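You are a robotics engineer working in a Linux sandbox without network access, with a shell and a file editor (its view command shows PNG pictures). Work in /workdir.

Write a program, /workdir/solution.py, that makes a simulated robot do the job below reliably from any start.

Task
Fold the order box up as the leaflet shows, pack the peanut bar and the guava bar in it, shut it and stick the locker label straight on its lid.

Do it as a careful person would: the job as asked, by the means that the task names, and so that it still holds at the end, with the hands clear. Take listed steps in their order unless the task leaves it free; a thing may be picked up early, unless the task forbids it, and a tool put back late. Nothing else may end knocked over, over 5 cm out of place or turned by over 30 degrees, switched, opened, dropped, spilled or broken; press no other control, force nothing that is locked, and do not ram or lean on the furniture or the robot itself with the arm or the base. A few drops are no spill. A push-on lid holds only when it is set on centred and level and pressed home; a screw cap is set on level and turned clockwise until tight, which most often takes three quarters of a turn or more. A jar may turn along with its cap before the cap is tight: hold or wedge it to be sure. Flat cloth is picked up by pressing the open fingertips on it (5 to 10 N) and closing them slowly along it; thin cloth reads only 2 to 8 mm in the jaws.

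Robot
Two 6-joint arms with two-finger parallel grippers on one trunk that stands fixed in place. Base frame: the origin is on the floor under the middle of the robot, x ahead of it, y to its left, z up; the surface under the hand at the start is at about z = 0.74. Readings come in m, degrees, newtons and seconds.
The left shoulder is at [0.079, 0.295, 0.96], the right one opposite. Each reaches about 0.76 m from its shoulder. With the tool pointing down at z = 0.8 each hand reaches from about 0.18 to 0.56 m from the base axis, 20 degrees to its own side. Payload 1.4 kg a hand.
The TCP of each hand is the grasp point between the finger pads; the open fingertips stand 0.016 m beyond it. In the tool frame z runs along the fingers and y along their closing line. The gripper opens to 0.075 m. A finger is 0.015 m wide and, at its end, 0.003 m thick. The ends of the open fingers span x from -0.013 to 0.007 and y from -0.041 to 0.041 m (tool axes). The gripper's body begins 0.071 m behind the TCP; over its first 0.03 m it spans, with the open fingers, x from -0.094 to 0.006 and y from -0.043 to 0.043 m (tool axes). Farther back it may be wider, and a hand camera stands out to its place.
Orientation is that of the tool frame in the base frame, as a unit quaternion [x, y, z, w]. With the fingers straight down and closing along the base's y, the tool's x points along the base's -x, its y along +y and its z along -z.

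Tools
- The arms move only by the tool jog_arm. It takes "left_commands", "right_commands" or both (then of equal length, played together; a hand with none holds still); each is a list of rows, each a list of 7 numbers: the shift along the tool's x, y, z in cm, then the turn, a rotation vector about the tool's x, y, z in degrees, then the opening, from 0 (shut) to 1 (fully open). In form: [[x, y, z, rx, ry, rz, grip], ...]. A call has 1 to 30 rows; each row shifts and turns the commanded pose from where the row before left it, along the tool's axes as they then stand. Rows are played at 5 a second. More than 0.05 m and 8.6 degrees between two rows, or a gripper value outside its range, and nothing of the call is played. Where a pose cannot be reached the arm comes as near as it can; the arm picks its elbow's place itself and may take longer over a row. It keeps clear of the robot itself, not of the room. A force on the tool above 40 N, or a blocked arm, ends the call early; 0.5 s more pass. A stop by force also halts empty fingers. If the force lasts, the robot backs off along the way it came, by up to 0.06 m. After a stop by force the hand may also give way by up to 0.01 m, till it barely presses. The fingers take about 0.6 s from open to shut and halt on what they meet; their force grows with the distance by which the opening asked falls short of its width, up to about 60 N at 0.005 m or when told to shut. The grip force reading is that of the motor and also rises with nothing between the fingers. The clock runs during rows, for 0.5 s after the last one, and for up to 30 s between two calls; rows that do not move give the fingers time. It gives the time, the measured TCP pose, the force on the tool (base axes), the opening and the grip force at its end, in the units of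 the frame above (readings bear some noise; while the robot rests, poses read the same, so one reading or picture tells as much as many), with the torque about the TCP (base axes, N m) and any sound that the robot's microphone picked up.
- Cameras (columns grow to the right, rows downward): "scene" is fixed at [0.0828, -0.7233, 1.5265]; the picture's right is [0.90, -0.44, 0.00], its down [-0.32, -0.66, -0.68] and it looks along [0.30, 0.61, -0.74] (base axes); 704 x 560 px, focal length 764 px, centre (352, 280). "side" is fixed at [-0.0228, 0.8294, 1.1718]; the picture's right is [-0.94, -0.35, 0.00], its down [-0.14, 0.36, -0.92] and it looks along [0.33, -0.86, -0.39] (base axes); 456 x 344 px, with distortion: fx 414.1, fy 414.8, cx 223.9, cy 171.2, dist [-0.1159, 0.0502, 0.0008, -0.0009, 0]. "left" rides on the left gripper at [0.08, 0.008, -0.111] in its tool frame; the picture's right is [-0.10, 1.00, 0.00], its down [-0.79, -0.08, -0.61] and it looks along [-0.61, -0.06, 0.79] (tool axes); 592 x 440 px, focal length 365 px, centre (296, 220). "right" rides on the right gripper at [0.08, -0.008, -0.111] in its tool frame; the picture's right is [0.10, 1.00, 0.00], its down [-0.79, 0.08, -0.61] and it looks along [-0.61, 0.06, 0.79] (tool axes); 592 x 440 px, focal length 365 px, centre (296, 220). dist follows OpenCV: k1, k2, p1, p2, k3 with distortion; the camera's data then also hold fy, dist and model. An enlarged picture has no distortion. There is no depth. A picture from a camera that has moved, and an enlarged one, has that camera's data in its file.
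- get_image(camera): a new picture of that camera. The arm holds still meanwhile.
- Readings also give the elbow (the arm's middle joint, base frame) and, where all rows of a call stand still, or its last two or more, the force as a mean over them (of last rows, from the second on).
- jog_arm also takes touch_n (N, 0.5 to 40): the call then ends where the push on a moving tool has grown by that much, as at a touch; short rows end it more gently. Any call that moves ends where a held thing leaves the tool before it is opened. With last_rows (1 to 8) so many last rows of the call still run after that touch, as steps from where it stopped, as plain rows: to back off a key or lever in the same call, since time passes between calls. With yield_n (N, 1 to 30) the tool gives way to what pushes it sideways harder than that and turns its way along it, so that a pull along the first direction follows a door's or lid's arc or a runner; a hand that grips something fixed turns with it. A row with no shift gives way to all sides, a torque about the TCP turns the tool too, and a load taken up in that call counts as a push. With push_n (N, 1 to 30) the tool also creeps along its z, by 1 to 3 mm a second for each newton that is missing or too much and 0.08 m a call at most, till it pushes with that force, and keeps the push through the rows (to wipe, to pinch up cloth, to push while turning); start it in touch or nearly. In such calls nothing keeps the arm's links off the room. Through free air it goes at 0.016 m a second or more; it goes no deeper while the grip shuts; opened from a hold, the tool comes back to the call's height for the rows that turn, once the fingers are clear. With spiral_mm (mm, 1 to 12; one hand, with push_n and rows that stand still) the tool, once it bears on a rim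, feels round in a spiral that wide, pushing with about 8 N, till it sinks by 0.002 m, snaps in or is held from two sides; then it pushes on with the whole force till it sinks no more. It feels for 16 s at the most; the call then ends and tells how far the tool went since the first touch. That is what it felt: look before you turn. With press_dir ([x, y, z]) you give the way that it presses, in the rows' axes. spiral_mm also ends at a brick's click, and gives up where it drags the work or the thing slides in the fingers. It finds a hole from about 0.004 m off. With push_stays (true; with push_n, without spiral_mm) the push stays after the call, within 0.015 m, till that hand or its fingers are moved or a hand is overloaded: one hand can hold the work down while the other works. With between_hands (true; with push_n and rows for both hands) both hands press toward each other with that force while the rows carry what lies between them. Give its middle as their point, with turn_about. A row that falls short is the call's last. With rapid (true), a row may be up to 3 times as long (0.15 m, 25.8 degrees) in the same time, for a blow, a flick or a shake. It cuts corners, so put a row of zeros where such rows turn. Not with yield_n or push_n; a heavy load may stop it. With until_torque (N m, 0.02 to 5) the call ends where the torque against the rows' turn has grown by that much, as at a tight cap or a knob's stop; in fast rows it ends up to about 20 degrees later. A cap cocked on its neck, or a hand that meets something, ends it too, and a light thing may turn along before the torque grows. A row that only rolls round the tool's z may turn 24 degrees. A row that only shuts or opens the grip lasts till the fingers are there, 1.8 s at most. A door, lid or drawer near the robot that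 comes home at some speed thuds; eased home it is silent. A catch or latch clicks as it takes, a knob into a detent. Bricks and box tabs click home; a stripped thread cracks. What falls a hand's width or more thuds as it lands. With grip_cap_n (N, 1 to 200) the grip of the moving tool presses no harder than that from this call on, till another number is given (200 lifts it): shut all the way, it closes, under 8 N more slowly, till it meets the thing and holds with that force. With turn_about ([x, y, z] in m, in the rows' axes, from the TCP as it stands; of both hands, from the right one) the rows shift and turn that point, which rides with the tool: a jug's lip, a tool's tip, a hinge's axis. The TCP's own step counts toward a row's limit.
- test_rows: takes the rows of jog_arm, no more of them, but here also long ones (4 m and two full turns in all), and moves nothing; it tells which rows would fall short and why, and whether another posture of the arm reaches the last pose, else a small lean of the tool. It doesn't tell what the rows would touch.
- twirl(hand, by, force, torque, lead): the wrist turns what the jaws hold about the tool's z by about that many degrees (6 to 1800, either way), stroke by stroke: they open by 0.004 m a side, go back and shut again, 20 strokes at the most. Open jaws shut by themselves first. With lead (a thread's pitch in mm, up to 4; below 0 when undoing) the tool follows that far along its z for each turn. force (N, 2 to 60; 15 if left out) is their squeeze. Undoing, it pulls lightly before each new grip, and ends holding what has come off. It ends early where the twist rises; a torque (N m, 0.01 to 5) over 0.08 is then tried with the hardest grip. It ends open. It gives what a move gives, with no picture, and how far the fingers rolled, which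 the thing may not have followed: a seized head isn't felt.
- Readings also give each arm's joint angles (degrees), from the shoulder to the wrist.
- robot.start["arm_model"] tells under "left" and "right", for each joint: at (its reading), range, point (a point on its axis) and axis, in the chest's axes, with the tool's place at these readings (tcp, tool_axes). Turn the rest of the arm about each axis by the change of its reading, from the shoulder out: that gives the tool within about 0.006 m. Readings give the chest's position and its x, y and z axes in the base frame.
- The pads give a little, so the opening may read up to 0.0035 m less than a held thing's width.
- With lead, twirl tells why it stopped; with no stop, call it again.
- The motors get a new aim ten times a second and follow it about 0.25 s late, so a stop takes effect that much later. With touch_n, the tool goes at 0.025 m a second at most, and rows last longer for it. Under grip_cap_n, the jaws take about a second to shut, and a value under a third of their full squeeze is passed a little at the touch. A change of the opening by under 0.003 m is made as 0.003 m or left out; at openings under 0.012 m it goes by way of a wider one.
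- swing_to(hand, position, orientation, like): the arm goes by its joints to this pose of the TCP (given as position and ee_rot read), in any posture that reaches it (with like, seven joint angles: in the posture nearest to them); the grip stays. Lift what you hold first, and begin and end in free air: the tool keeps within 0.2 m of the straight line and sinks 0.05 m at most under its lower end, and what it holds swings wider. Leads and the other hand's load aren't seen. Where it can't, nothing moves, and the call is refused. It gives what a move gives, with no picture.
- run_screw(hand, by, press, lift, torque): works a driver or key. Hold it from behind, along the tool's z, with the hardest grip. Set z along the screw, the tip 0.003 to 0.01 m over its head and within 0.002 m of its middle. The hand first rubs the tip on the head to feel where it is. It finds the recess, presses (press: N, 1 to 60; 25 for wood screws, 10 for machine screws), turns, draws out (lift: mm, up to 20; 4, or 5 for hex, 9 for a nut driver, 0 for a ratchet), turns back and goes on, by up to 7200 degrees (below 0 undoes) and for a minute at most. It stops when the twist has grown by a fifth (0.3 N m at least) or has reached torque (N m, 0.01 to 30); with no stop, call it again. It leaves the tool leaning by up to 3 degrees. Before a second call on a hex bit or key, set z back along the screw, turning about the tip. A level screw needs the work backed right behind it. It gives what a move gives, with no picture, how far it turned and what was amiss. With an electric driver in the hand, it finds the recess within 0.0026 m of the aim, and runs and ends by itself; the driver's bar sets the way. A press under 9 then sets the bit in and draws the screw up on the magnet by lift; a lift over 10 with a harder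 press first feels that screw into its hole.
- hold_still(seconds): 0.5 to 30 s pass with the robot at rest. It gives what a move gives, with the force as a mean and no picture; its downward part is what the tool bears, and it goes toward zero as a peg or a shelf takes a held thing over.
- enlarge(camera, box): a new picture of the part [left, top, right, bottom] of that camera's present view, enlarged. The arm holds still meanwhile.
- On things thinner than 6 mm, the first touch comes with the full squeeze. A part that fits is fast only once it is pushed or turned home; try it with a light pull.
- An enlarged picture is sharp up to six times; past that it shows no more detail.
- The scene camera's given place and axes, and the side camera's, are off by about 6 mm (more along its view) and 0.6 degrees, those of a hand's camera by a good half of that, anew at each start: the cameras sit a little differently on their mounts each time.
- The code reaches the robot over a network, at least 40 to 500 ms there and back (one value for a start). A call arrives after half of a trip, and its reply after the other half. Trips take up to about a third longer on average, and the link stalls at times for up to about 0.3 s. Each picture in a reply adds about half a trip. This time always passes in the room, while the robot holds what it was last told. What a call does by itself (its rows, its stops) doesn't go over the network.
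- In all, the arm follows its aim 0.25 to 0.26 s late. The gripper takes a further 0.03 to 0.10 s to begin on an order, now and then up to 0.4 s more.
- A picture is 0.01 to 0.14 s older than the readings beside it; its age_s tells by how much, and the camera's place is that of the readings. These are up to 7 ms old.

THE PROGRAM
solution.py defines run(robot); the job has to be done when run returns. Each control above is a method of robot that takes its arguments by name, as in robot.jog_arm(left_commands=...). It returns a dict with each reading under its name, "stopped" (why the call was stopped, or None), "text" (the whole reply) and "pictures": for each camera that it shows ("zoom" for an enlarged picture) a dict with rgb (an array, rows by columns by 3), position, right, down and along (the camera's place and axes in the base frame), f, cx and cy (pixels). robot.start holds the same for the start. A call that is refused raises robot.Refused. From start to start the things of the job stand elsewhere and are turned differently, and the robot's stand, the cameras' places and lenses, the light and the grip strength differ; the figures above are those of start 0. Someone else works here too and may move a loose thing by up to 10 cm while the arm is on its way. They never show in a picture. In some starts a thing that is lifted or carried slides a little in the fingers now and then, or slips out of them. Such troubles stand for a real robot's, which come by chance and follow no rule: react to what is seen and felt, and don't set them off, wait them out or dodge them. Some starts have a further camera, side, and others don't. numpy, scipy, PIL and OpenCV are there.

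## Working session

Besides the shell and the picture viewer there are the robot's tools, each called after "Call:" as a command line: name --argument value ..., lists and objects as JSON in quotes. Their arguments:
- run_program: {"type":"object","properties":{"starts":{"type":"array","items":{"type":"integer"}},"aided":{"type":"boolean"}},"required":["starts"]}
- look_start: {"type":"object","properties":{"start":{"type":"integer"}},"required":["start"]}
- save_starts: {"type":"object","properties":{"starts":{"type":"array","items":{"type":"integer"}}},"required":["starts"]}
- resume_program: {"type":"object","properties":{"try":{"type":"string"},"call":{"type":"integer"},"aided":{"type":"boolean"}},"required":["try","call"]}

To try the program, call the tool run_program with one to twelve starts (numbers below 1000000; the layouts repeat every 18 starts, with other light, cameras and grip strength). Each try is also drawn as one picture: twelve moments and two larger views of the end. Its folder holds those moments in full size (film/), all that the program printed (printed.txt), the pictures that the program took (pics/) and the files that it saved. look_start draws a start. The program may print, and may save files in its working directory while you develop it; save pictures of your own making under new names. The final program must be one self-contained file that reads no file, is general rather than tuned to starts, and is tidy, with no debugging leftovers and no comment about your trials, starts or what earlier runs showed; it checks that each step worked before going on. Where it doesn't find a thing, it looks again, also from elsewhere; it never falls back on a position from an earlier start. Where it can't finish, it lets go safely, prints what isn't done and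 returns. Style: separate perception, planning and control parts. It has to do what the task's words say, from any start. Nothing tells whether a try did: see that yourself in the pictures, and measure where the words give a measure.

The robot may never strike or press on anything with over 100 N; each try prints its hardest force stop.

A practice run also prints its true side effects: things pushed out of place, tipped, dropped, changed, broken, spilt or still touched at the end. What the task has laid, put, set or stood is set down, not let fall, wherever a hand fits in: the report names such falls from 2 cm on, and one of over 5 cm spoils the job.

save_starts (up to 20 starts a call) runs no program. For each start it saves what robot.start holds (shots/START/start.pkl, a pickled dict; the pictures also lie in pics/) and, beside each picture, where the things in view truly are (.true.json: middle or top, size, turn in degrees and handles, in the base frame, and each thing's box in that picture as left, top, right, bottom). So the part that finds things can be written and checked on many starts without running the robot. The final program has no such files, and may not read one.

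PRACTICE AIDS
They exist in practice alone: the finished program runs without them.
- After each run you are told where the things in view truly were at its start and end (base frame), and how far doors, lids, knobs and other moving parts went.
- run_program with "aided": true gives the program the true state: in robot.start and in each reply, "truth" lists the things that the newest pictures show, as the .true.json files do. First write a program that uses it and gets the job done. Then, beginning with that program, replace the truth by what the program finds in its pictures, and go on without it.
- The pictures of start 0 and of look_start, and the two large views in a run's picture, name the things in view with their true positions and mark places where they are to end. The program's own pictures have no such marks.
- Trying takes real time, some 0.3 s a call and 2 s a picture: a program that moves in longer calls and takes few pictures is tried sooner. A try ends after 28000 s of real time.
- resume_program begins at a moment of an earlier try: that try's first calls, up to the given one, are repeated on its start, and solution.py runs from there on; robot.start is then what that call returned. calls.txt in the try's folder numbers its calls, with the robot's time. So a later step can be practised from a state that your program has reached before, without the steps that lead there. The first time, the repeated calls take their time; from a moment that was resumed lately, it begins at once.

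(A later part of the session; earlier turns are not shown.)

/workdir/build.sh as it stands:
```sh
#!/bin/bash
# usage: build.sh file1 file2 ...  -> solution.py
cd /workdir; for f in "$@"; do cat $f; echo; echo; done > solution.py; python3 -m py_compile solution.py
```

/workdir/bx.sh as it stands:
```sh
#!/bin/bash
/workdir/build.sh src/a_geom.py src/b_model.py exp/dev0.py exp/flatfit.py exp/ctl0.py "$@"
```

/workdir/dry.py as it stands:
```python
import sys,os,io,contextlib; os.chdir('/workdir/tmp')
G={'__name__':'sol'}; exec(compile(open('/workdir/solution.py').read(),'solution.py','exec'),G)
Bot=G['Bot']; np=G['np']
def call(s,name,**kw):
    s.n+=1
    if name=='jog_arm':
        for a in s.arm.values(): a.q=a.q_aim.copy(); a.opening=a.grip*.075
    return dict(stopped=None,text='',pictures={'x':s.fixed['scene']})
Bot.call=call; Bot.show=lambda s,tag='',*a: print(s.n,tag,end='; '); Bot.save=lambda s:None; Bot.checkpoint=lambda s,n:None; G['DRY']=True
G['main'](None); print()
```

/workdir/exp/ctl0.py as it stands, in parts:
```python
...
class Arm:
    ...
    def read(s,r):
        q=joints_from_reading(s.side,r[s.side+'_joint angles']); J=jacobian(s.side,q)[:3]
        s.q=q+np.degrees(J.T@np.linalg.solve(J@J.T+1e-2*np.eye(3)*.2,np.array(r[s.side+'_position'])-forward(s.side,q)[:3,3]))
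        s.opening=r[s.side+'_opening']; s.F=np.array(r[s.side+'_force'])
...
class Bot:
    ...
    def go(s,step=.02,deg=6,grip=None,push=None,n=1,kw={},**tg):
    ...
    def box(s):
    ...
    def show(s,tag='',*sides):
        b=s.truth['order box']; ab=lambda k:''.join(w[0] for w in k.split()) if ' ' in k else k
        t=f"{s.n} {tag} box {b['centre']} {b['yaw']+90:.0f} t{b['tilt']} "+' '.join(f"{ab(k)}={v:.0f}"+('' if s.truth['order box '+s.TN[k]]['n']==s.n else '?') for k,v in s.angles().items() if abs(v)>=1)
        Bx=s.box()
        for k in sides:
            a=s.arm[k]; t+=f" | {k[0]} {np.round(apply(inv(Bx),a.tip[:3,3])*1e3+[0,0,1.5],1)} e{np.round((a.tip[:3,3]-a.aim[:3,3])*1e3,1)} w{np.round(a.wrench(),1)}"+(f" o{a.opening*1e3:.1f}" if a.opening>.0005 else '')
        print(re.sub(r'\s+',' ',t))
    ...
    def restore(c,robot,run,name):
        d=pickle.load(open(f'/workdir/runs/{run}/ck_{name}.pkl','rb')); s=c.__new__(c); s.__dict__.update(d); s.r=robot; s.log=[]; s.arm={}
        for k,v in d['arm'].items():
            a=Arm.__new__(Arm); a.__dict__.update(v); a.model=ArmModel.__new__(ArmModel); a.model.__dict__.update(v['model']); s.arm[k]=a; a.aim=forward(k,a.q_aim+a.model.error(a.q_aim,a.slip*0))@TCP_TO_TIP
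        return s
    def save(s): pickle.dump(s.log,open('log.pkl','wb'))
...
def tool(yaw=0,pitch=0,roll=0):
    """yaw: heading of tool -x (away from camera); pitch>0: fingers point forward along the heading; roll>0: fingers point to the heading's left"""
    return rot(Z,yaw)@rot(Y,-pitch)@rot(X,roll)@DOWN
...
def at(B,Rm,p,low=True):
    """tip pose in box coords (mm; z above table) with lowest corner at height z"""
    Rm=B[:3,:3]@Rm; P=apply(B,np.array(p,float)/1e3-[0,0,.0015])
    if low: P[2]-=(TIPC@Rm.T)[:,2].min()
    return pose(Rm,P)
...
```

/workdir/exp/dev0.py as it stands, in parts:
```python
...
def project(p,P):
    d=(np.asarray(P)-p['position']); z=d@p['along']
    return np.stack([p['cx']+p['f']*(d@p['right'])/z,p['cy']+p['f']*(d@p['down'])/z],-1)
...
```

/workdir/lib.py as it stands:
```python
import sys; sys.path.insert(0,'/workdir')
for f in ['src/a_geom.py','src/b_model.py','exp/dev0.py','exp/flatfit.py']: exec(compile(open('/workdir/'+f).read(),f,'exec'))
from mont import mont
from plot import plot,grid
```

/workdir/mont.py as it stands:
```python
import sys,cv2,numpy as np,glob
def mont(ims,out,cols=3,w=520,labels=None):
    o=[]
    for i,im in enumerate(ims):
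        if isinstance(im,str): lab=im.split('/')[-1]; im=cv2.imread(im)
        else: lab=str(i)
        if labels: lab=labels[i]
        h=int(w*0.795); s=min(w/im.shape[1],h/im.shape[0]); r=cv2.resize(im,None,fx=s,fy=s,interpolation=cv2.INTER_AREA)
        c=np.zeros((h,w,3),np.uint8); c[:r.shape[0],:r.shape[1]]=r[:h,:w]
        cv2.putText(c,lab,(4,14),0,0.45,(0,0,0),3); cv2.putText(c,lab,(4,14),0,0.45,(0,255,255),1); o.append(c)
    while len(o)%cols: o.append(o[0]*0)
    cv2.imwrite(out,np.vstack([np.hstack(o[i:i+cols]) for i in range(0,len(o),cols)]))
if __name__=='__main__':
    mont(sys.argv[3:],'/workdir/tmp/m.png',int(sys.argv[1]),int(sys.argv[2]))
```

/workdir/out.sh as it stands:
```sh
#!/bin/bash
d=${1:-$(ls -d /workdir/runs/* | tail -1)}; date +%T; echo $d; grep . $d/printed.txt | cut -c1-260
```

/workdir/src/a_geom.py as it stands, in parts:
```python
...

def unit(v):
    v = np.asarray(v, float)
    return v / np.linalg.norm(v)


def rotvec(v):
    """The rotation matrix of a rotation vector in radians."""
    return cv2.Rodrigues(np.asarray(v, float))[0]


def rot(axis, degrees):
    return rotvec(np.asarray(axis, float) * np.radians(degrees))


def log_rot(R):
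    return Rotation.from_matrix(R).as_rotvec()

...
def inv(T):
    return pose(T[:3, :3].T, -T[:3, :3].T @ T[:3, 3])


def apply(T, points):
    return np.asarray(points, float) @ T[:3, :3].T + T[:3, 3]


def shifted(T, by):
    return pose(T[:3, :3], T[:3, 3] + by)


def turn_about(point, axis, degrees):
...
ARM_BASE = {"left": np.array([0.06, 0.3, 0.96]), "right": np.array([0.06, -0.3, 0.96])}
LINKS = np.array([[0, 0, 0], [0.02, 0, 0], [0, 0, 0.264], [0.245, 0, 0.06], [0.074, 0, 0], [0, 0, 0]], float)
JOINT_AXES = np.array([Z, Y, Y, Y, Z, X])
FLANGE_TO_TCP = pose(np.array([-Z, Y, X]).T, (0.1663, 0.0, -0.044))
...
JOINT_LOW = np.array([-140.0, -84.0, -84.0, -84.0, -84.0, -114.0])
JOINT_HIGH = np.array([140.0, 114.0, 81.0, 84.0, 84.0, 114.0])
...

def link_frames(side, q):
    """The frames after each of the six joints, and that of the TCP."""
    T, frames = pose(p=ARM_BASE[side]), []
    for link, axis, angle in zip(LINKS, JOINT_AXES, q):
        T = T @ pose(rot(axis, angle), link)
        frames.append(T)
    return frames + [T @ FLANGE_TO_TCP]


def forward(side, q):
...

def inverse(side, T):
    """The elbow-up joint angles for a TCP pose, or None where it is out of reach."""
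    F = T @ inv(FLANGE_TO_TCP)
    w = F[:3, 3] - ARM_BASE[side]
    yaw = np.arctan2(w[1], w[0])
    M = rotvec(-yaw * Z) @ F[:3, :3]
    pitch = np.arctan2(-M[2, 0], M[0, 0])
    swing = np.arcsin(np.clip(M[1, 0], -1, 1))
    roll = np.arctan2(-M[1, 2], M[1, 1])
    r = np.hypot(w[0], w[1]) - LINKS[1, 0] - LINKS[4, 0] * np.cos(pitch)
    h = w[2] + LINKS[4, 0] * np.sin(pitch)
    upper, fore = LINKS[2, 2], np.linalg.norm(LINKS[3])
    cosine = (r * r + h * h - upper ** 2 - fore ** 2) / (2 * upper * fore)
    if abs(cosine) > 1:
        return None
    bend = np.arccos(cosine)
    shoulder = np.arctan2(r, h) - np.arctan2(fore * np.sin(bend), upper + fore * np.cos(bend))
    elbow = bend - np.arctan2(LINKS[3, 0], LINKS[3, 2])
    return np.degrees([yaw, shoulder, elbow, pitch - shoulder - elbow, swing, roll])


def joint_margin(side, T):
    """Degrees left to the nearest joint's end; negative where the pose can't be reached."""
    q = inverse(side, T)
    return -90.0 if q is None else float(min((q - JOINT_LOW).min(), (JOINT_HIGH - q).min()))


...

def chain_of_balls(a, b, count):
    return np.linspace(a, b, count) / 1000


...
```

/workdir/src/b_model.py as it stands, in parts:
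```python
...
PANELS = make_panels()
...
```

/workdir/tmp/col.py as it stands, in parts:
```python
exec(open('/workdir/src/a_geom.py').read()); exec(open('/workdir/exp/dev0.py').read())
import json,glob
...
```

Call:
resume_program --try "008_start17" --call 30 --aided true

```text
start 17: the program ran to its end; ended at 68 s after 19 calls; force stops 0; side effects: ob box back is still touched; picture: runs/012_start17/film.png
truly, at the start (base frame, m): order box middle [0.329, 0.022, 0.741], turned -93.0 degrees; peanut bar middle [0.217, 0.393, 0.748], turned 100.0 degrees; order box inside top [0.333, 0.022, 0.743], turned -93.0 degrees; guava bar middle [0.435, 0.34, 0.748], turned 19.0 degrees; locker label middle [0.405, -0.236, 0.815], turned -94.0 degrees; order box right front ear middle [0.238, -0.088, 0.741], turned to -0.0 degrees (shut 90.0, open 0.0); order box front wall middle [0.244, 0.027, 0.741], turned to 0.0 degrees (shut 90.0, open 0.0); order box right outer wall middle [0.322, -0.1, 0.741], turned to -0.0 degrees (shut 90.0, open 0.0); order box right wall top middle [0.32, -0.133, 0.741], turned to 0.0 degrees (shut 90.0, open 0.0); order box left inner wall middle [0.341, 0.208, 0.741], turned to 0.0 degrees (shut 90.0, open 0.0); order box right inner wall middle [0.318, -0.164, 0.741], turned to 0.0 degrees (shut 90.0, open 0.0); order box left wall top middle [0.339, 0.177, 0.741], turned to 0.0 degrees (shut 90.0, open 0.0); order box right back ear middle [0.406, -0.098, 0.741], turned to 0.0 degrees (shut 90.0, open 0.0); order box back wall middle [0.415, 0.017, 0.741], turned to -0.0 degrees (shut 90.0, open 0.0); order box left outer wall middle [0.337, 0.144, 0.741], turned to -0.0 degrees (shut 90.0, open 0.0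); order box left front ear middle [0.252, 0.142, 0.741], turned to -0.0 degrees (shut 90.0, open 0.0)
truly, at the end (base frame, m): order box middle [0.329, 0.022, 0.742], turned -94.0 degrees; peanut bar middle [0.217, 0.393, 0.748], turned 100.0 degrees; order box inside top [0.333, 0.022, 0.743], turned -94.0 degrees; guava bar middle [0.435, 0.34, 0.748], turned 19.0 degrees; locker label middle [0.405, -0.236, 0.815], turned -94.0 degrees; order box right back ear middle [0.406, -0.098, 0.742], turned to 0.0 degrees (shut 90.0, open 0.0); order box left back ear middle [0.42, 0.13, 0.75], turned to 19.9 degrees (shut 90.0, open 0.0); order box back wall middle [0.415, 0.017, 0.741], turned to -0.0 degrees (shut 90.0, open 0.0); order box right lid wing middle [0.493, -0.092, 0.742], turned to 0.0 degrees (shut 90.0, open 0.0); order box right outer wall middle [0.322, -0.1, 0.742], turned to 0.0 degrees (shut 90.0, open 0.0); order box left outer wall middle [0.337, 0.144, 0.742], turned to -0.0 degrees (shut 90.0, open 0.0); order box left wall top middle [0.339, 0.176, 0.742], turned to -0.0 degrees (shut 90.0, open 0.0); order box lid middle [0.499, 0.011, 0.741], turned to 0.0 degrees (shut 90.0, open 0.0); order box left lid wing middle [0.506, 0.114, 0.742], turned to 0.0 degrees (shut 90.0, open 0.0); order box right wall top middle [0.32, -0.133, 0.742], turned to -0.0 degrees (shut 90.0, open 0.0); order box left inner wall middle [0.341, 0.208, 0.742], turned to -0.0 degrees (shut 90.0, open 0.0)
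truly, parts that move: order box right front ear turns from 90 (shut) to 0 (open) degrees: -0 at the start, -0 to -0 on the way, -0 at the end; order box front wall turns from 90 (shut) to 0 (open) degrees: 0 at the start, 0 to 0 on the way, 0 at the end; order box right outer wall turns from 90 (shut) to 0 (open) degrees: -0 at the start, -0 to -0 on the way, 0 at the end; order box right wall top turns from 90 (shut) to 0 (open) degrees: 0 at the start, 0 to 0 on the way, -0 at the end; order box left inner wall turns from 90 (shut) to 0 (open) degrees: 0 at the start, 0 to 0 on the way, -0 at the end; order box right inner wall turns from 90 (shut) to 0 (open) degrees: 0 at the start, 0 to 0 on the way, 0 at the end; order box left wall top turns from 90 (shut) to 0 (open) degrees: 0 at the start, 0 to 0 on the way, -0 at the end; order box right back ear turns from 90 (shut) to 0 (open) degrees: 0 at the start, 0 to 0 on the way, 0 at the end
```

```bash
cd /workdir && ./out.sh
```

```text
05:25:53
/workdir/runs/012_start17
34 hold[ 78.6 147.6 2.9] box [0.329, 0.022, 0.742] -3 t0 | l [ 78.7 127.8 6.4] e[-1.1 1.7 -3.6] w[0. 0.4 1.5] o40.3
36 push[ 78.1 140.4 -1.4] box [0.329, 0.022, 0.742] -3 t0 | l [ 78.2 120.3 2.4] e[-1.8 -0.7 0.4] w[ 0.7 -6. -0.5] o41.0
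37 a2[ 76.8 140.7 -2. ] box [0.329, 0.022, 0.742] -3 t0 | l [ 77. 120.6 1.8] e[-3. -0.4 -2.1] w[ 0.9 -5.8 0.2] o41.0
38 a4[ 76.5 140.6 3.9] box [0.329, 0.022, 0.742] -3 t0 lbe=8 | l [ 76.7 120.4 7.7] e[-3.1 -0.8 2. ] w[ 1. -6.3 -1.7] o41.0
39 a6[ 76.8 140.4 5. ] box [0.329, 0.022, 0.742] -4 t0 lbe=9 | l [ 77. 120.3 8.8] e[-2.6 -0.8 1.3] w[ 0.9 -6.1 -1.6] o41.0
40 a8[ 76.9 140.3 5.7] box [0.329, 0.022, 0.742] -4 t0 lbe=10 | l [ 77.1 120.2 9.5] e[-2.6 -0.7 0.1] w[ 0.8 -6. -1.3] o41.0
41 a11[ 76.7 140.1 7.3] box [0.329, 0.022, 0.742] -4 t0 lbe=11 | l [ 76.9 120.1 11.1] e[-2.7 -0.4 -1. ] w[ 0.7 -5.8 -1.1] o40.8
42 a15[ 76.9 139.3 11.5] box [0.329, 0.022, 0.742] -4 t0 lbe=16 | l [ 77.1 119.2 15.4] e[-2.5 -0.5 -0.3] w[ 0.6 -5.6 -1.6] o41.0
43 a20[ 76.8 138.2 14.9] box [0.329, 0.022, 0.742] -4 t0 lbe=20 | l [ 77. 118.1 18.7] e[-2.6 -0.1 -1.4] w[ 0.6 -5.4 -1.7] o40.8
44 a25[ 77.1 136.3 19.7] box [0.329, 0.022, 0.742] -4 t0 lbe=26 | l [ 77.2 116.2 23.4] e[-2.4 -0.3 -1. ] w[ 0.4 -5.4 -2.2] o40.8
45 a30[ 77.1 135.6 21.6] box [0.329, 0.022, 0.742] -4 t0 lbe=28 | l [ 77.2 115.5 25.2] e[-2.4 1.2 -3.3] w[ 0.3 -5. -1.8] o40.8
46 a40[ 77. 130.6 29.8] box [0.329, 0.022, 0.742] -4 t0 lbe=39 | l [ 77. 110.6 33.4] e[-2.6 1.6 -2.6] w[ 0.5 -4.7 -3.1] o40.7
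47 a50[ 77. 125.2 35.9] box [0.329, 0.022, 0.742] -4 t0 lbe=48 | l [ 77.1 105.2 39.3] e[-2.4 2.7 -3.3] w[ 0.2 -3.9 -3.4] o40.6
49 rel[ 79.4 148.7 52.3] box [0.329, 0.022, 0.742] -4 t0 lbe=20 | l [ 79.6 128.9 56. ] e[-0.1 -1.7 2. ] w[-0. 0.5 -0.6] o40.3
CHECKPOINT ear 012_start17 49
```

```bash
cd /workdir && tail -3 runs/012_start17/calls.txt | cut -c1-150; cat > exp/e9.py <<'EOF'
def main(robot):
    b=Bot.restore(robot,'012_start17','ear'); B=b.box()
    def sh(t): b.show(t,'left')
    Rl=tool(0,0,-40)
    def P(a,r=42): a=np.radians(a); return at(B,Rl,[80,88+r*np.cos(a)+4.5*np.sin(a),r*np.sin(a)-4.5*np.cos(a)],False)
    b.go(left=[at(B,Rl,[80,160,30]),at(B,Rl,[80,160,5]),P(15)],grip={'left':0},step=.01); sh('under')
    for top in (48,70,90,110,130,150):
        b.go(left=[P(a) for a in np.linspace(15,top,8)],step=.008); sh(f'to{top}')
        b.go(left=[P(a) for a in np.linspace(top,15,6)],step=.008); sh(f'  back')
        if top in(90,150):
            for i in (2,10): b.call('hold_still',seconds=i); b.show('wait')
    b.go(left=at(B,Rl,[80,170,30]))
    for i in range(2): b.call('hold_still',seconds=30); b.show('wait')
    b.save()
EOF
./bx.sh exp/e9.py && python3 dry.py | grep -c CLEAR
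```

```text
47 66.3 s jog_arm
48 66.4 s get_image
49 67.7 s jog_arm
0
```

Call:
resume_program --try "012_start17" --call 49 --aided true

```text
start 17: the program ran to its end; ended at 197 s after 20 calls; force stops 0; side effects: ob box back is still touched; picture: runs/013_start17/film.png
truly, at the start (base frame, m): order box middle [0.329, 0.022, 0.741], turned -93.0 degrees; peanut bar middle [0.217, 0.393, 0.748], turned 100.0 degrees; order box inside top [0.333, 0.022, 0.743], turned -93.0 degrees; guava bar middle [0.435, 0.34, 0.748], turned 19.0 degrees; locker label middle [0.405, -0.236, 0.815], turned -94.0 degrees; order box right front ear middle [0.238, -0.088, 0.741], turned to -0.0 degrees (shut 90.0, open 0.0); order box front wall middle [0.244, 0.027, 0.741], turned to 0.0 degrees (shut 90.0, open 0.0); order box right outer wall middle [0.322, -0.1, 0.741], turned to -0.0 degrees (shut 90.0, open 0.0); order box right wall top middle [0.32, -0.133, 0.741], turned to 0.0 degrees (shut 90.0, open 0.0); order box left inner wall middle [0.341, 0.208, 0.741], turned to 0.0 degrees (shut 90.0, open 0.0); order box right inner wall middle [0.318, -0.164, 0.741], turned to 0.0 degrees (shut 90.0, open 0.0); order box left wall top middle [0.339, 0.177, 0.741], turned to 0.0 degrees (shut 90.0, open 0.0); order box right back ear middle [0.406, -0.098, 0.741], turned to 0.0 degrees (shut 90.0, open 0.0); order box back wall middle [0.415, 0.017, 0.741], turned to -0.0 degrees (shut 90.0, open 0.0); order box left outer wall middle [0.337, 0.144, 0.741], turned to -0.0 degrees (shut 90.0, open 0.0); order box left front ear middle [0.252, 0.142, 0.741], turned to -0.0 degrees (shut 90.0, open 0.0)
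truly, at the end (base frame, m): order box middle [0.329, 0.022, 0.742], turned -94.0 degrees; peanut bar middle [0.217, 0.393, 0.748], turned 100.0 degrees; order box inside top [0.333, 0.022, 0.743], turned -94.0 degrees; guava bar middle [0.435, 0.34, 0.748], turned 19.0 degrees; locker label middle [0.405, -0.236, 0.815], turned -94.0 degrees; order box right back ear middle [0.406, -0.098, 0.742], turned to 0.0 degrees (shut 90.0, open 0.0); order box back wall middle [0.415, 0.017, 0.741], turned to -0.0 degrees (shut 90.0, open 0.0); order box left back ear middle [0.419, 0.112, 0.766], turned to 76.7 degrees (shut 90.0, open 0.0); order box left inner wall middle [0.341, 0.208, 0.742], turned to 0.0 degrees (shut 90.0, open 0.0); order box right lid wing middle [0.493, -0.092, 0.742], turned to 0.1 degrees (shut 90.0, open 0.0); order box right outer wall middle [0.322, -0.1, 0.742], turned to 0.0 degrees (shut 90.0, open 0.0); order box left wall top middle [0.339, 0.177, 0.742], turned to -0.0 degrees (shut 90.0, open 0.0); order box lid middle [0.499, 0.011, 0.741], turned to 0.0 degrees (shut 90.0, open 0.0); order box left outer wall middle [0.337, 0.144, 0.742], turned to -0.0 degrees (shut 90.0, open 0.0); order box right wall top middle [0.32, -0.133, 0.742], turned to -0.0 degrees (shut 90.0, open 0.0); order box left lid wing middle [0.506, 0.114, 0.742], turned to 0.0 degrees (shut 90.0, open 0.0)
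truly, parts that move: order box right front ear turns from 90 (shut) to 0 (open) degrees: -0 at the start, -0 to -0 on the way, -0 at the end; order box front wall turns from 90 (shut) to 0 (open) degrees: 0 at the start, 0 to 0 on the way, 0 at the end; order box right outer wall turns from 90 (shut) to 0 (open) degrees: -0 at the start, -0 to -0 on the way, 0 at the end; order box right wall top turns from 90 (shut) to 0 (open) degrees: 0 at the start, 0 to 0 on the way, -0 at the end; order box left inner wall turns from 90 (shut) to 0 (open) degrees: 0 at the start, 0 to 0 on the way, 0 at the end; order box right inner wall turns from 90 (shut) to 0 (open) degrees: 0 at the start, 0 to 0 on the way, -0 at the end; order box left wall top turns from 90 (shut) to 0 (open) degrees: 0 at the start, 0 to 0 on the way, -0 at the end; order box right back ear turns from 90 (shut) to 0 (open) degrees: 0 at the start, 0 to 0 on the way, 0 at the end
```

```bash
cd /workdir && ./out.sh
```

```text
05:29:28
/workdir/runs/013_start17
50 under box [0.329, 0.022, 0.742] -4 t0 lbe=28 | l [ 80.3 133.3 7.2] e[0.6 3.5 0.7] w[-0.2 -1.2 -0.7]
51 to48 box [0.329, 0.022, 0.742] -4 t0 lbe=49 | l [ 79.5 122.6 24.7] e[-0.3 3.2 -3.5] w[-0.5 0.1 1. ]
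52 back box [0.329, 0.022, 0.742] -4 t0 lbe=25 | l [ 74.6 131.9 1.4] e[-5.2 2.5 -5.1] w[0.3 0.5 1.5]
53 to70 box [0.329, 0.022, 0.742] -4 t0 lbe=67 | l [ 77.6 110.2 34.7] e[-2.1 3.7 -3.3] w[-0.1 -0.3 0.6]
54 back box [0.329, 0.022, 0.742] -4 t0 lbe=32 | l [ 81.5 130.9 4.3] e[ 1.6 1.1 -2.2] w[-0.1 0.1 0.6]
55 to90 box [0.329, 0.022, 0.742] -4 t0 lbe=88 | l [80.6 95.5 39.7] e[ 0.8 2.9 -2.3] w[-0.6 -0.3 0.7]
56 back box [0.329, 0.022, 0.742] -4 t0 lbe=43 | l [ 79.9 130.4 4. ] e[-0. 0.6 -2.5] w[ 0.3 -0. 0.7]
57 wait box [0.329, 0.022, 0.742] -4 t0 lbe=43
58 wait box [0.329, 0.022, 0.742] -4 t0 lbe=43
59 to110 box [0.329, 0.022, 0.742] -4 t0 lbe=108 | l [79.2 80. 40.7] e[-0.7 2.2 -0.3] w[-0.3 -0.6 0.1]
60 back box [0.329, 0.022, 0.742] -4 t0 lbe=54 | l [ 81.8 130.8 3.8] e[ 1.8 1. -2.7] w[-0. 0.1 0.7]
61 to130 box [0.329, 0.022, 0.742] -4 t0 lbe=127 | l [79. 68.2 32.4] e[-0.8 3.8 -2.7] w[ 0.1 -0.7 0.1]
62 back box [0.329, 0.022, 0.742] -4 t0 lbe=65 | l [ 80.3 129.4 3.9] e[ 0.3 -0.3 -2.6] w[-0. 0.6 1. ]
63 to150 box [0.329, 0.022, 0.742] -4 t0 lbe=149 | l [77.1 56.8 21.9] e[-2.8 3.1 -3. ] w[ 0.2 -0.2 0.3]
64 back box [0.329, 0.022, 0.742] -4 t0 lbe=77 | l [ 80.6 130.1 3.3] e[ 0.6 0.3 -3.2] w[-0.3 0.9 1.1]
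65 wait box [0.329, 0.022, 0.742] -4 t0 lbe=77
66 wait box [0.329, 0.022, 0.742] -4 t0 lbe=77
68 wait box [0.329, 0.022, 0.742] -4 t0 lbe=77
69 wait box [0.329, 0.022, 0.742] -4 t0 lbe=77
```

```bash
cd /workdir
cat > tmp/lay.py <<'EOF'
exec(open('/workdir/lib.py').read())
import json,glob
for s in range(18):
    T={}
    for f in glob.glob(f'/workdir/shots/{s}/pics/*.true.json'):
        for t in json.load(open(f))['things']: T[t['name']]=t
    g=lambda n:(f"{T[n]['centre'][0]:.3f},{T[n]['centre'][1]:+.3f},{T[n]['yaw']:+4.0f}" if n in T else '?')
    print(s,'box',g('order box'),'| pea',g('peanut bar'),'| gua',g('guava bar'),'| lab',g('locker label'),[ (n,g(n)) for n in T if not n.startswith(('order box','peanut','guava','locker label'))])
EOF
python3 tmp/lay.py
cat > tmp/top.py <<'EOF'
exec(open('/workdir/lib.py').read())
import pickle
ims=[]
for s in range(18):
    r=pickle.load(open(f'/workdir/shots/{s}/start.pkl','rb')); p=r['pictures']['scene']
    xs=np.arange(1.0,0.0,-.0036); ys=np.arange(.65,-.6,-.0036); G=np.stack(np.broadcast_arrays(xs[:,None],ys[None],.74),-1)
    uv=project(p,G).astype(np.float32); im=cv2.remap(np.ascontiguousarray(p['rgb'][...,::-1]),uv[...,0],uv[...,1],cv2.INTER_LINEAR)
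    for n,q in PANELS.items():
        P=q.outline+[.40,0.0,0]; cv2.polylines(im,[np.c_[(.65-P[:,1])/.0036,(1-P[:,0])/.0036].round().astype(np.int32)],True,(0,255,0),1)
    ims.append(im)
mont(ims,'/workdir/tmp/m.png',5,348)
EOF
python3 tmp/top.py
```

```text
0 box 0.346,+0.008, -71 | pea 0.411,+0.255, +12 | gua 0.297,+0.344,-157 | lab 0.268,-0.398, -74 []
1 box 0.265,+0.152,-100 | pea 0.433,+0.394, -55 | gua 0.231,+0.493, -31 | lab 0.440,-0.245, -91 []
2 box 0.505,-0.015, +50 | pea 0.351,+0.287,-108 | gua 0.509,+0.317,+155 | lab 0.495,-0.291, -90 []
3 box 0.367,+0.088,-108 | pea 0.354,+0.493, +53 | gua 0.563,+0.324, -10 | lab 0.464,-0.288, -52 []
4 box 0.365,+0.065, -96 | pea 0.580,+0.353,+123 | gua 0.319,+0.309,+105 | lab 0.524,-0.265,-123 []
5 box 0.343,+0.112, -90 | pea 0.304,+0.381, -28 | gua 0.400,+0.425,-176 | lab 0.490,-0.283, -78 []
6 box 0.383,+0.064, -81 | pea 0.291,+0.340,-121 | gua 0.489,+0.389, +20 | lab 0.399,-0.270,-128 [('label feeder', '0.446,-0.307,-128')]
7 box 0.375,-0.113,-105 | pea 0.368,+0.250,+167 | gua 0.535,+0.125, -66 | lab 0.565,-0.361,-119 []
8 box 0.255,+0.040, -97 | pea 0.293,+0.349, -24 | gua 0.476,+0.243, +57 | lab 0.448,-0.336, -70 []
9 box 0.279,+0.074, -80 | pea 0.357,+0.291,+128 | gua 0.491,+0.350,-134 | lab 0.355,-0.359,-107 []
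10 box 0.330,+0.119, -85 | pea 0.372,+0.364,-136 | gua 0.349,+0.477, -62 | lab 0.383,-0.280, -60 []
11 box 0.448,+0.087,-124 | pea 0.548,+0.399, +54 | gua 0.569,+0.546, -37 | lab 0.376,-0.263, -78 [('label feeder', '0.435,-0.251, -78')]
12 box 0.401,+0.138, -79 | pea 0.453,+0.428, +72 | gua 0.572,+0.396, +25 | lab 0.559,-0.233, -71 []
13 box 0.394,-0.121,-113 | pea 0.315,+0.206, -56 | gua 0.545,+0.093,-110 | lab 0.522,-0.417,-103 []
14 box 0.407,+0.168,-121 | pea 0.453,+0.456,+148 | gua 0.662,+0.250, +70 | lab 0.542,-0.297,-110 []
15 box 0.449,+0.084, -97 | pea 0.443,+0.366,-177 | gua 0.641,+0.304,  +1 | lab 0.603,-0.264, -92 []
16 box 0.251,+0.020, -64 | pea 0.290,+0.287,-146 | gua 0.431,+0.333,-130 | lab 0.474,-0.346, -51 []
17 box 0.329,+0.022, -93 | pea 0.217,+0.393,+100 | gua 0.435,+0.340, +19 | lab 0.405,-0.236, -94 []
```

View /workdir/tmp/m.png

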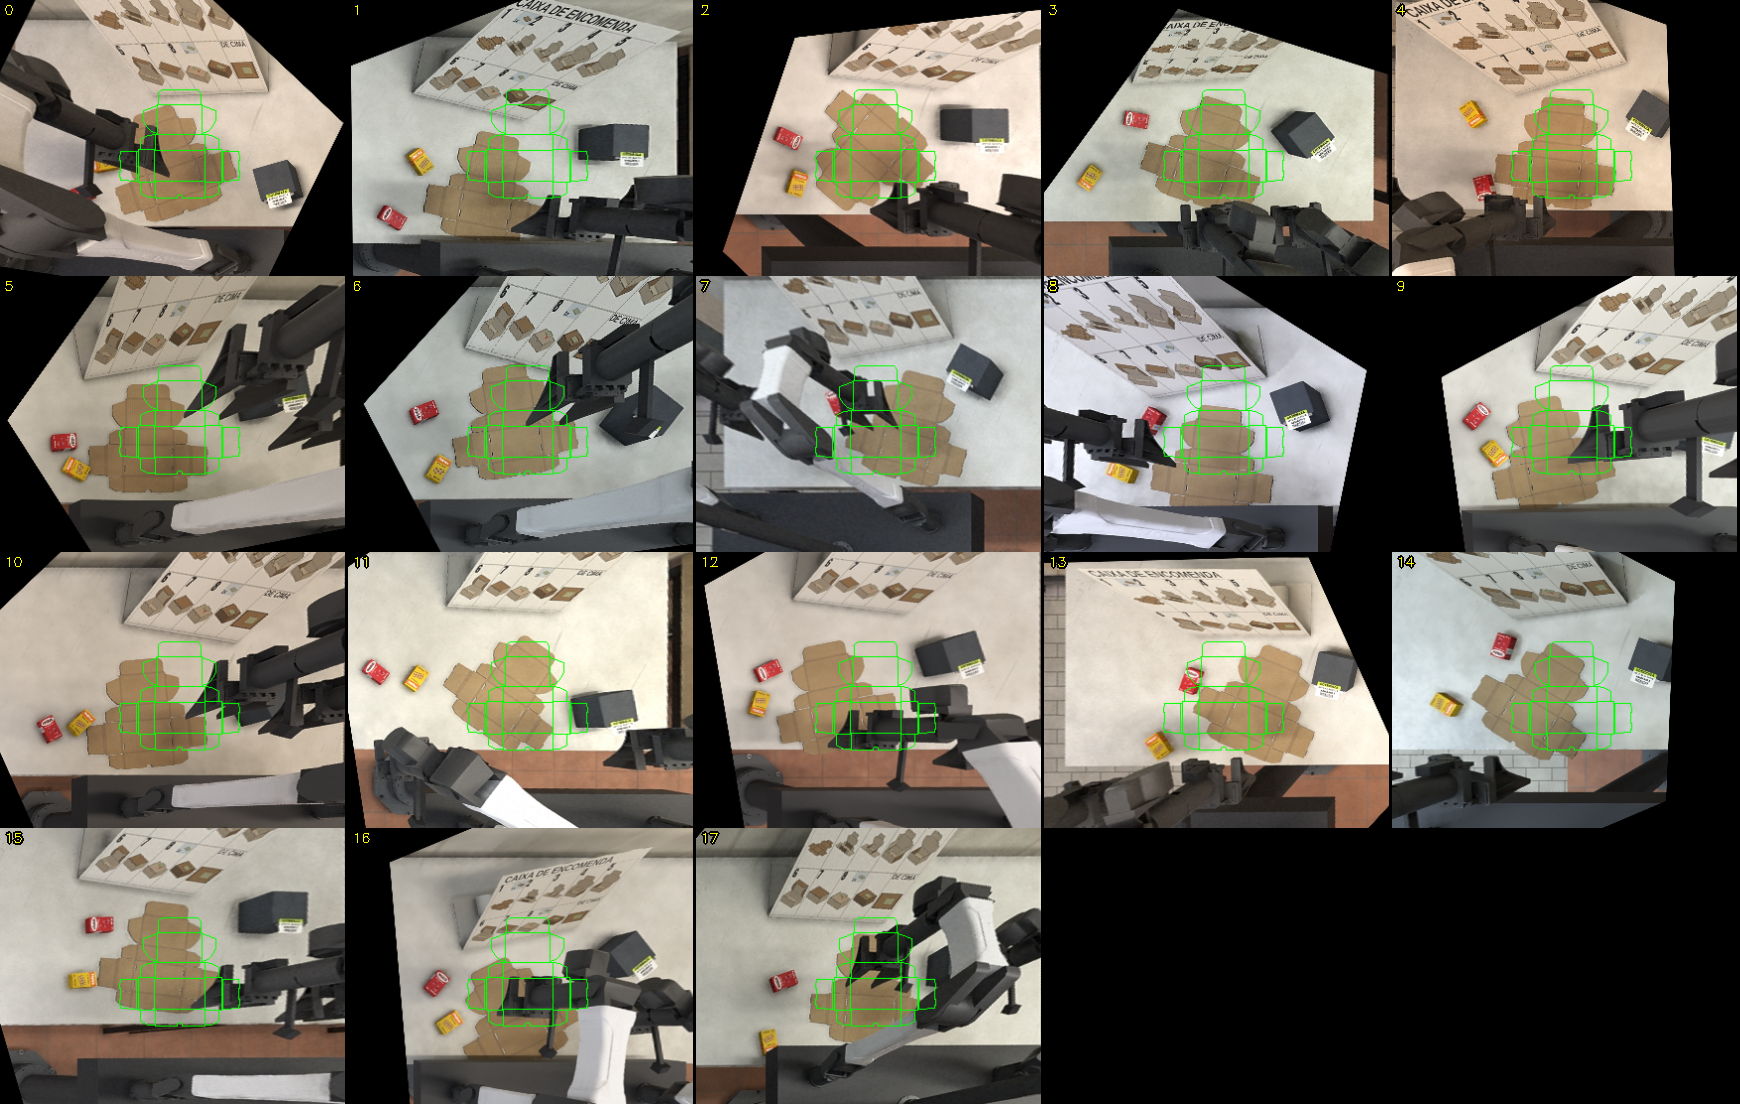

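```bash
cd /workdir && cat > exp/e9.py <<'EOF'
def main(robot):
    b=Bot.restore(robot,'012_start17','ear'); B=b.box()
    def sh(t): b.show(t,'left')
    Rl=tool(0,0,-40)
    def P(a,r=42,s=1): a=np.radians(a); return at(B,Rl,[80,88+r*np.cos(a)+s*4.5*np.sin(a),r*np.sin(a)-s*4.5*np.cos(a)],False)
    b.go(left=[at(B,Rl,[80,160,30]),at(B,Rl,[80,160,5]),P(15)],grip={'left':0},step=.01)
    for top,f in ((170,0),(185,3),(185,15)):
        b.go(left=[P(a) for a in np.linspace(15,top,8)],step=.008); b.go(left=P(top),push={'left':[0,0,-f]},n=3); sh(f'to{top} {f}')
        b.go(left=P(top),push={'left':[0,0,0]},n=3)
        b.go(left=[P(a) for a in np.linspace(top,15,6)],step=.008); sh(f'  back')
    b.go(left=[P(a) for a in np.linspace(15,140,8)]+[P(150,20),P(160,12),P(180,10)],step=.008); b.go(left=P(180,10),push={'left':[0,0,-15]},n=3); sh('crease'); b.call('hold_still',seconds=3)
    b.go(left=[P(150,20),P(90),P(30)],push={'left':[0,0,0]},step=.008); sh('back')
    Rl=tool(0,0,0)
    b.go(left=[P(60,80),P(100,80),P(130,70),P(130,42,-1)])
    for low in (70,50,30,10,-5):
        b.go(left=[P(a,42,-1) for a in np.linspace(130,low,6)],step=.008); sh(f'rev{low}')
        b.go(left=[P(a,42,-1) for a in np.linspace(low,130,6)],step=.008); sh(f'  back')
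    b.save()
EOF
./bx.sh exp/e9.py && python3 dry.py | grep -c CLEAR
```

```text
11
```

Call:
resume_program --try "012_start17" --call 49 --aided true

```text
start 17: the program ran to its end; ended at 158 s after 29 calls; force stops 0; side effects: ob box back is still touched; picture: runs/014_start17/film.png
truly, at the start (base frame, m): order box middle [0.329, 0.022, 0.741], turned -93.0 degrees; peanut bar middle [0.217, 0.393, 0.748], turned 100.0 degrees; order box inside top [0.333, 0.022, 0.743], turned -93.0 degrees; guava bar middle [0.435, 0.34, 0.748], turned 19.0 degrees; locker label middle [0.405, -0.236, 0.815], turned -94.0 degrees; order box right front ear middle [0.238, -0.088, 0.741], turned to -0.0 degrees (shut 90.0, open 0.0); order box front wall middle [0.244, 0.027, 0.741], turned to 0.0 degrees (shut 90.0, open 0.0); order box right outer wall middle [0.322, -0.1, 0.741], turned to -0.0 degrees (shut 90.0, open 0.0); order box right wall top middle [0.32, -0.133, 0.741], turned to 0.0 degrees (shut 90.0, open 0.0); order box left inner wall middle [0.341, 0.208, 0.741], turned to 0.0 degrees (shut 90.0, open 0.0); order box right inner wall middle [0.318, -0.164, 0.741], turned to 0.0 degrees (shut 90.0, open 0.0); order box left wall top middle [0.339, 0.177, 0.741], turned to 0.0 degrees (shut 90.0, open 0.0); order box right back ear middle [0.406, -0.098, 0.741], turned to 0.0 degrees (shut 90.0, open 0.0); order box back wall middle [0.415, 0.017, 0.741], turned to -0.0 degrees (shut 90.0, open 0.0); order box left outer wall middle [0.337, 0.144, 0.741], turned to -0.0 degrees (shut 90.0, open 0.0); order box left front ear middle [0.252, 0.142, 0.741], turned to -0.0 degrees (shut 90.0, open 0.0)
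truly, at the end (base frame, m): order box middle [0.329, 0.022, 0.742], turned -94.0 degrees; peanut bar middle [0.217, 0.393, 0.748], turned 100.0 degrees; order box inside top [0.333, 0.022, 0.743], turned -94.0 degrees; guava bar middle [0.435, 0.34, 0.748], turned 19.0 degrees; locker label middle [0.405, -0.236, 0.815], turned -94.0 degrees; order box right back ear middle [0.406, -0.098, 0.742], turned to 0.0 degrees (shut 90.0, open 0.0); order box left back ear middle [0.42, 0.128, 0.754], turned to 30.1 degrees (shut 90.0, open 0.0); order box back wall middle [0.415, 0.017, 0.741], turned to -0.0 degrees (shut 90.0, open 0.0); order box right lid wing middle [0.493, -0.092, 0.742], turned to 0.1 degrees (shut 90.0, open 0.0); order box right outer wall middle [0.322, -0.1, 0.742], turned to 0.0 degrees (shut 90.0, open 0.0); order box left lid wing middle [0.506, 0.114, 0.742], turned to 0.1 degrees (shut 90.0, open 0.0); order box lid middle [0.499, 0.011, 0.742], turned to 0.0 degrees (shut 90.0, open 0.0); order box left outer wall middle [0.337, 0.144, 0.742], turned to -0.0 degrees (shut 90.0, open 0.0); order box right wall top middle [0.32, -0.133, 0.742], turned to -0.0 degrees (shut 90.0, open 0.0); order box left wall top middle [0.339, 0.176, 0.742], turned to -0.0 degrees (shut 90.0, open 0.0); order box right inner wall middle [0.318, -0.164, 0.742], turned to -0.0 degrees (shut 90.0, open 0.0)
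truly, parts that move: order box right front ear turns from 90 (shut) to 0 (open) degrees: -0 at the start, -0 to -0 on the way, -0 at the end; order box front wall turns from 90 (shut) to 0 (open) degrees: 0 at the start, 0 to 0 on the way, 0 at the end; order box right outer wall turns from 90 (shut) to 0 (open) degrees: -0 at the start, -0 to -0 on the way, 0 at the end; order box right wall top turns from 90 (shut) to 0 (open) degrees: 0 at the start, 0 to 0 on the way, -0 at the end; order box left inner wall turns from 90 (shut) to 0 (open) degrees: 0 at the start, 0 to 0 on the way, -0 at the end; order box right inner wall turns from 90 (shut) to 0 (open) degrees: 0 at the start, 0 to 0 on the way, -0 at the end; order box left wall top turns from 90 (shut) to 0 (open) degrees: 0 at the start, 0 to 0 on the way, -0 at the end; order box right back ear turns from 90 (shut) to 0 (open) degrees: 0 at the start, 0 to 0 on the way, 0 at the end
```

```bash
cd /workdir && ./out.sh
```

```text
05:33:34
/workdir/runs/014_start17
52 to170 0 box [0.329, 0.022, 0.742] -4 t0 lbe=172 | l [74.2 50.8 7.1] e[-5.6 3.7 -4.6] w[ 0.5 -0.1 0.7]
54 back box [0.329, 0.022, 0.742] -4 t0 lbe=98 | l [ 80.6 130.7 3.6] e[ 0.6 1. -2.9] w[-0. 0.4 0.8]
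56 to185 3 box [0.329, 0.022, 0.742] -4 t0 lbe=172 | l [74.9 50.7 5.1] e[-4.8 5.3 4.3] w[ 1.2 -3.7 -6. ]
58 back box [0.329, 0.022, 0.742] -4 t0 lbe=102 | l [ 83.6 129.8 5.1] e[ 3.6 -0.2 -1.5] w[-0.1 0.3 0.4]
60 to185 15 box [0.329, 0.022, 0.742] -4 t0 lbe=172 | l [74.9 52.1 1.8] e[-4.7 6.6 1. ] w[ 0.8 -2.8 -17.5]
62 back box [0.329, 0.022, 0.742] -4 t0 lbe=103 | l [ 81.9 130.7 3. ] e[ 1.9 0.9 -3.5] w[0.3 0.1 0.8]
64 crease box [0.329, 0.022, 0.742] -4 t0 lbe=172 | l [79.1 76.9 -0.6] e[-1. -1.1 -5.1] w[ -0.1 2.6 -13.9]
66 back box [0.329, 0.022, 0.742] -4 t0 lbe=104 | l [ 80.8 128.8 13.4] e[ 0.9 2.2 -3.7] w[ 0.4 -0.4 0.6]
CLEARANCE 67 [-12. 154. 200.]
  >> 67 left hand out of reach, approached as far as the arm can: row 12 (row 12: the arm would meet the other arm; short by 0.014 m and 0.0 degrees)
CLEARANCE 69 [ -5. 154. 200.]
69 rev70 box [0.329, 0.022, 0.742] -4 t0 lbe=74 | l [80.1 99.6 39.2] e[ 0.2 1.5 -1.8] w[-0.1 -0.1 0.8]
CLEARANCE 70 [-13. 155. 200.]
70 back box [0.329, 0.022, 0.742] -4 t0 lbe=84 | l [79.9 57.9 26.4] e[-0.1 0.4 -2.8] w[ 0. -0. 1.1]
CLEARANCE 71 [-13. 157. 200.]
71 rev50 box [0.329, 0.022, 0.742] -4 t0 lbe=55 | l [ 79.9 112.6 33.6] e[-0.1 1. -1.5] w[-0. -0. 0.7]
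CLEARANCE 72 [-13. 155. 200.]
72 back box [0.329, 0.022, 0.742] -4 t0 lbe=83 | l [81.1 56.5 26.9] e[ 1.1 -1.1 -2.4] w[ 0.1 -0.1 0.8]
CLEARANCE 73 [-13. 156. 200.]
73 rev30 box [0.329, 0.022, 0.742] -4 t0 lbe=33 | l [ 78.7 122.5 23.7] e[-1.3 0.5 -1.2] w[-0.1 -0. 0.8]
CLEARANCE 74 [-13. 155. 200.]
74 back box [0.329, 0.022, 0.742] -4 t0 lbe=64 | l [81.3 56.8 26. ] e[ 1.2 -0.8 -3.3] w[ 0.1 -0.1 1.1]
CLEARANCE 75 [-13. 155. 200.]
75 rev10 box [0.329, 0.022, 0.742] -4 t0 lbe=11 | l [ 79.7 128.1 8.4] e[-0.3 -0.4 -3.3] w[ 0.1 -0. 1.4]
CLEARANCE 76 [-13. 155. 200.]
76 back box [0.329, 0.022, 0.742] -4 t0 lbe=42 | l [80.8 57.9 26.7] e[ 0.8 0.3 -2.5] w[ 0.1 -0.3 0.7]
CLEARANCE 77 [-13. 155. 200.]
77 rev-5 box [0.329, 0.022, 0.742] -4 t0 | l [ 77.8 130.2 0.3] e[-2.2 0.1 -0.5] w[ 0.1 -0.1 0.3]
CLEARANCE 78 [-13. 155. 200.]
78 back box [0.329, 0.022, 0.742] -4 t0 lbe=30 | l [79.3 57.2 26.3] e[-0.7 -0.3 -3. ] w[-0. 0. 1.2]
```

```bash
cd /workdir
cp -r src src_old1 && python3 - <<'EOF'
s=open('/workdir/src/a_geom.py').read()
def rep(a,b):
    global s
    i=s.index('def '+a+'('); j=s.index('\n\n\n',i); s=s[:i]+b.strip('\n')+s[j:]
rep('unit','''
def unit(v):
    v = np.asarray(v, float)
    return v / np.maximum(np.linalg.norm(v, axis=-1, keepdims=True), 1e-12)


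def sin(degrees):
    return np.sin(np.radians(degrees))


def cos(degrees):
    return np.cos(np.radians(degrees))
''')
rep('rot','''
def rot(axis, degrees):
    K = np.array([[0, -axis[2], axis[1]], [axis[2], 0, -axis[0]], [-axis[1], axis[0], 0]])
    angle = np.asarray(degrees, float)[..., None, None]
    return np.eye(3) + sin(angle) * K + (1 - cos(angle)) * (K @ K)
''')
rep('pose','''
def pose(R=np.eye(3), p=(0.0, 0.0, 0.0)):
    T = np.zeros(np.broadcast_shapes(np.shape(R)[:-2], np.shape(p)[:-1]) + (4, 4))
    T[..., :3, :3], T[..., :3, 3], T[..., 3, 3] = R, p, 1.0
    return T
''')
rep('apply','''
def apply(T, points):
    points = np.asarray(points, float)
    if T.ndim == 2 or points.ndim == 1:
        return points @ np.swapaxes(T[..., :3, :3], -1, -2) + T[..., :3, 3]
    return points @ np.swapaxes(T[..., :3, :3], -1, -2) + T[..., None, :3, 3]
''')
rep('shifted','''
def shifted(T, by):
    return pose(T[..., :3, :3], T[..., :3, 3] + by)
''')
rep('link_frames','''
def link_frames(side, q):
    """The frames after each of the six joints, and that of the TCP."""
    T, frames = pose(p=ARM_BASE[side]), []
    for i, (link, axis) in enumerate(zip(LINKS, JOINT_AXES)):
        T = T @ pose(rot(axis, q[..., i]), link)
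        frames.append(T)
    return frames + [T @ FLANGE_TO_TCP]
''')
rep('inverse','''
def inverse(side, T):
    """The elbow-up joint angles for TCP poses; NaN where they are out of reach."""
    F = T @ inv(FLANGE_TO_TCP)
    w = F[..., :3, 3] - ARM_BASE[side]
    yaw = np.arctan2(w[..., 1], w[..., 0])
    M = rot(Z, -np.degrees(yaw)) @ F[..., :3, :3]
    pitch = np.arctan2(-M[..., 2, 0], M[..., 0, 0])
    swing = np.arcsin(np.clip(M[..., 1, 0], -1, 1))
    roll = np.arctan2(-M[..., 1, 2], M[..., 1, 1])
    r = np.hypot(w[..., 0], w[..., 1]) - LINKS[1, 0] - LINKS[4, 0] * np.cos(pitch)
    h = w[..., 2] + LINKS[4, 0] * np.sin(pitch)
    upper, fore = LINKS[2, 2], np.linalg.norm(LINKS[3])
    cosine = (r * r + h * h - upper ** 2 - fore ** 2) / (2 * upper * fore)
    bend = np.arccos(np.where(np.abs(cosine) > 1, np.nan, cosine))
    shoulder = np.arctan2(r, h) - np.arctan2(fore * np.sin(bend), upper + fore * np.cos(bend))
    elbow = bend - np.arctan2(LINKS[3, 0], LINKS[3, 2])
    return np.degrees(np.stack([yaw, shoulder, elbow, pitch - shoulder - elbow, swing, roll], axis=-1))
''')
rep('joint_margin','''
def joint_margin(q):
    """Degrees left to the nearest joint's end; negative where the joints can't be set so."""
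    return np.nan_to_num(np.minimum(q - JOINT_LOW, JOINT_HIGH - q).min(axis=-1), nan=-90.0)
''')
i=s.index('def chain_of_balls'); body=s[i:]; s=s[:i].rstrip()+'\n'
open('/workdir/src/a_geom.py','w').write(s)
EOF
cat build.sh; python3 -c "import numpy,cv2,scipy;print(numpy.__version__,cv2.__version__,scipy.__version__)"; python3 --version
```

```text
#!/bin/bash
# usage: build.sh file1 file2 ...  -> solution.py
cd /workdir; for f in "$@"; do cat $f; echo; echo; done > solution.py; python3 -m py_compile solution.py
2.3.5 4.12.0 1.16.1
Python 3.13.15
```

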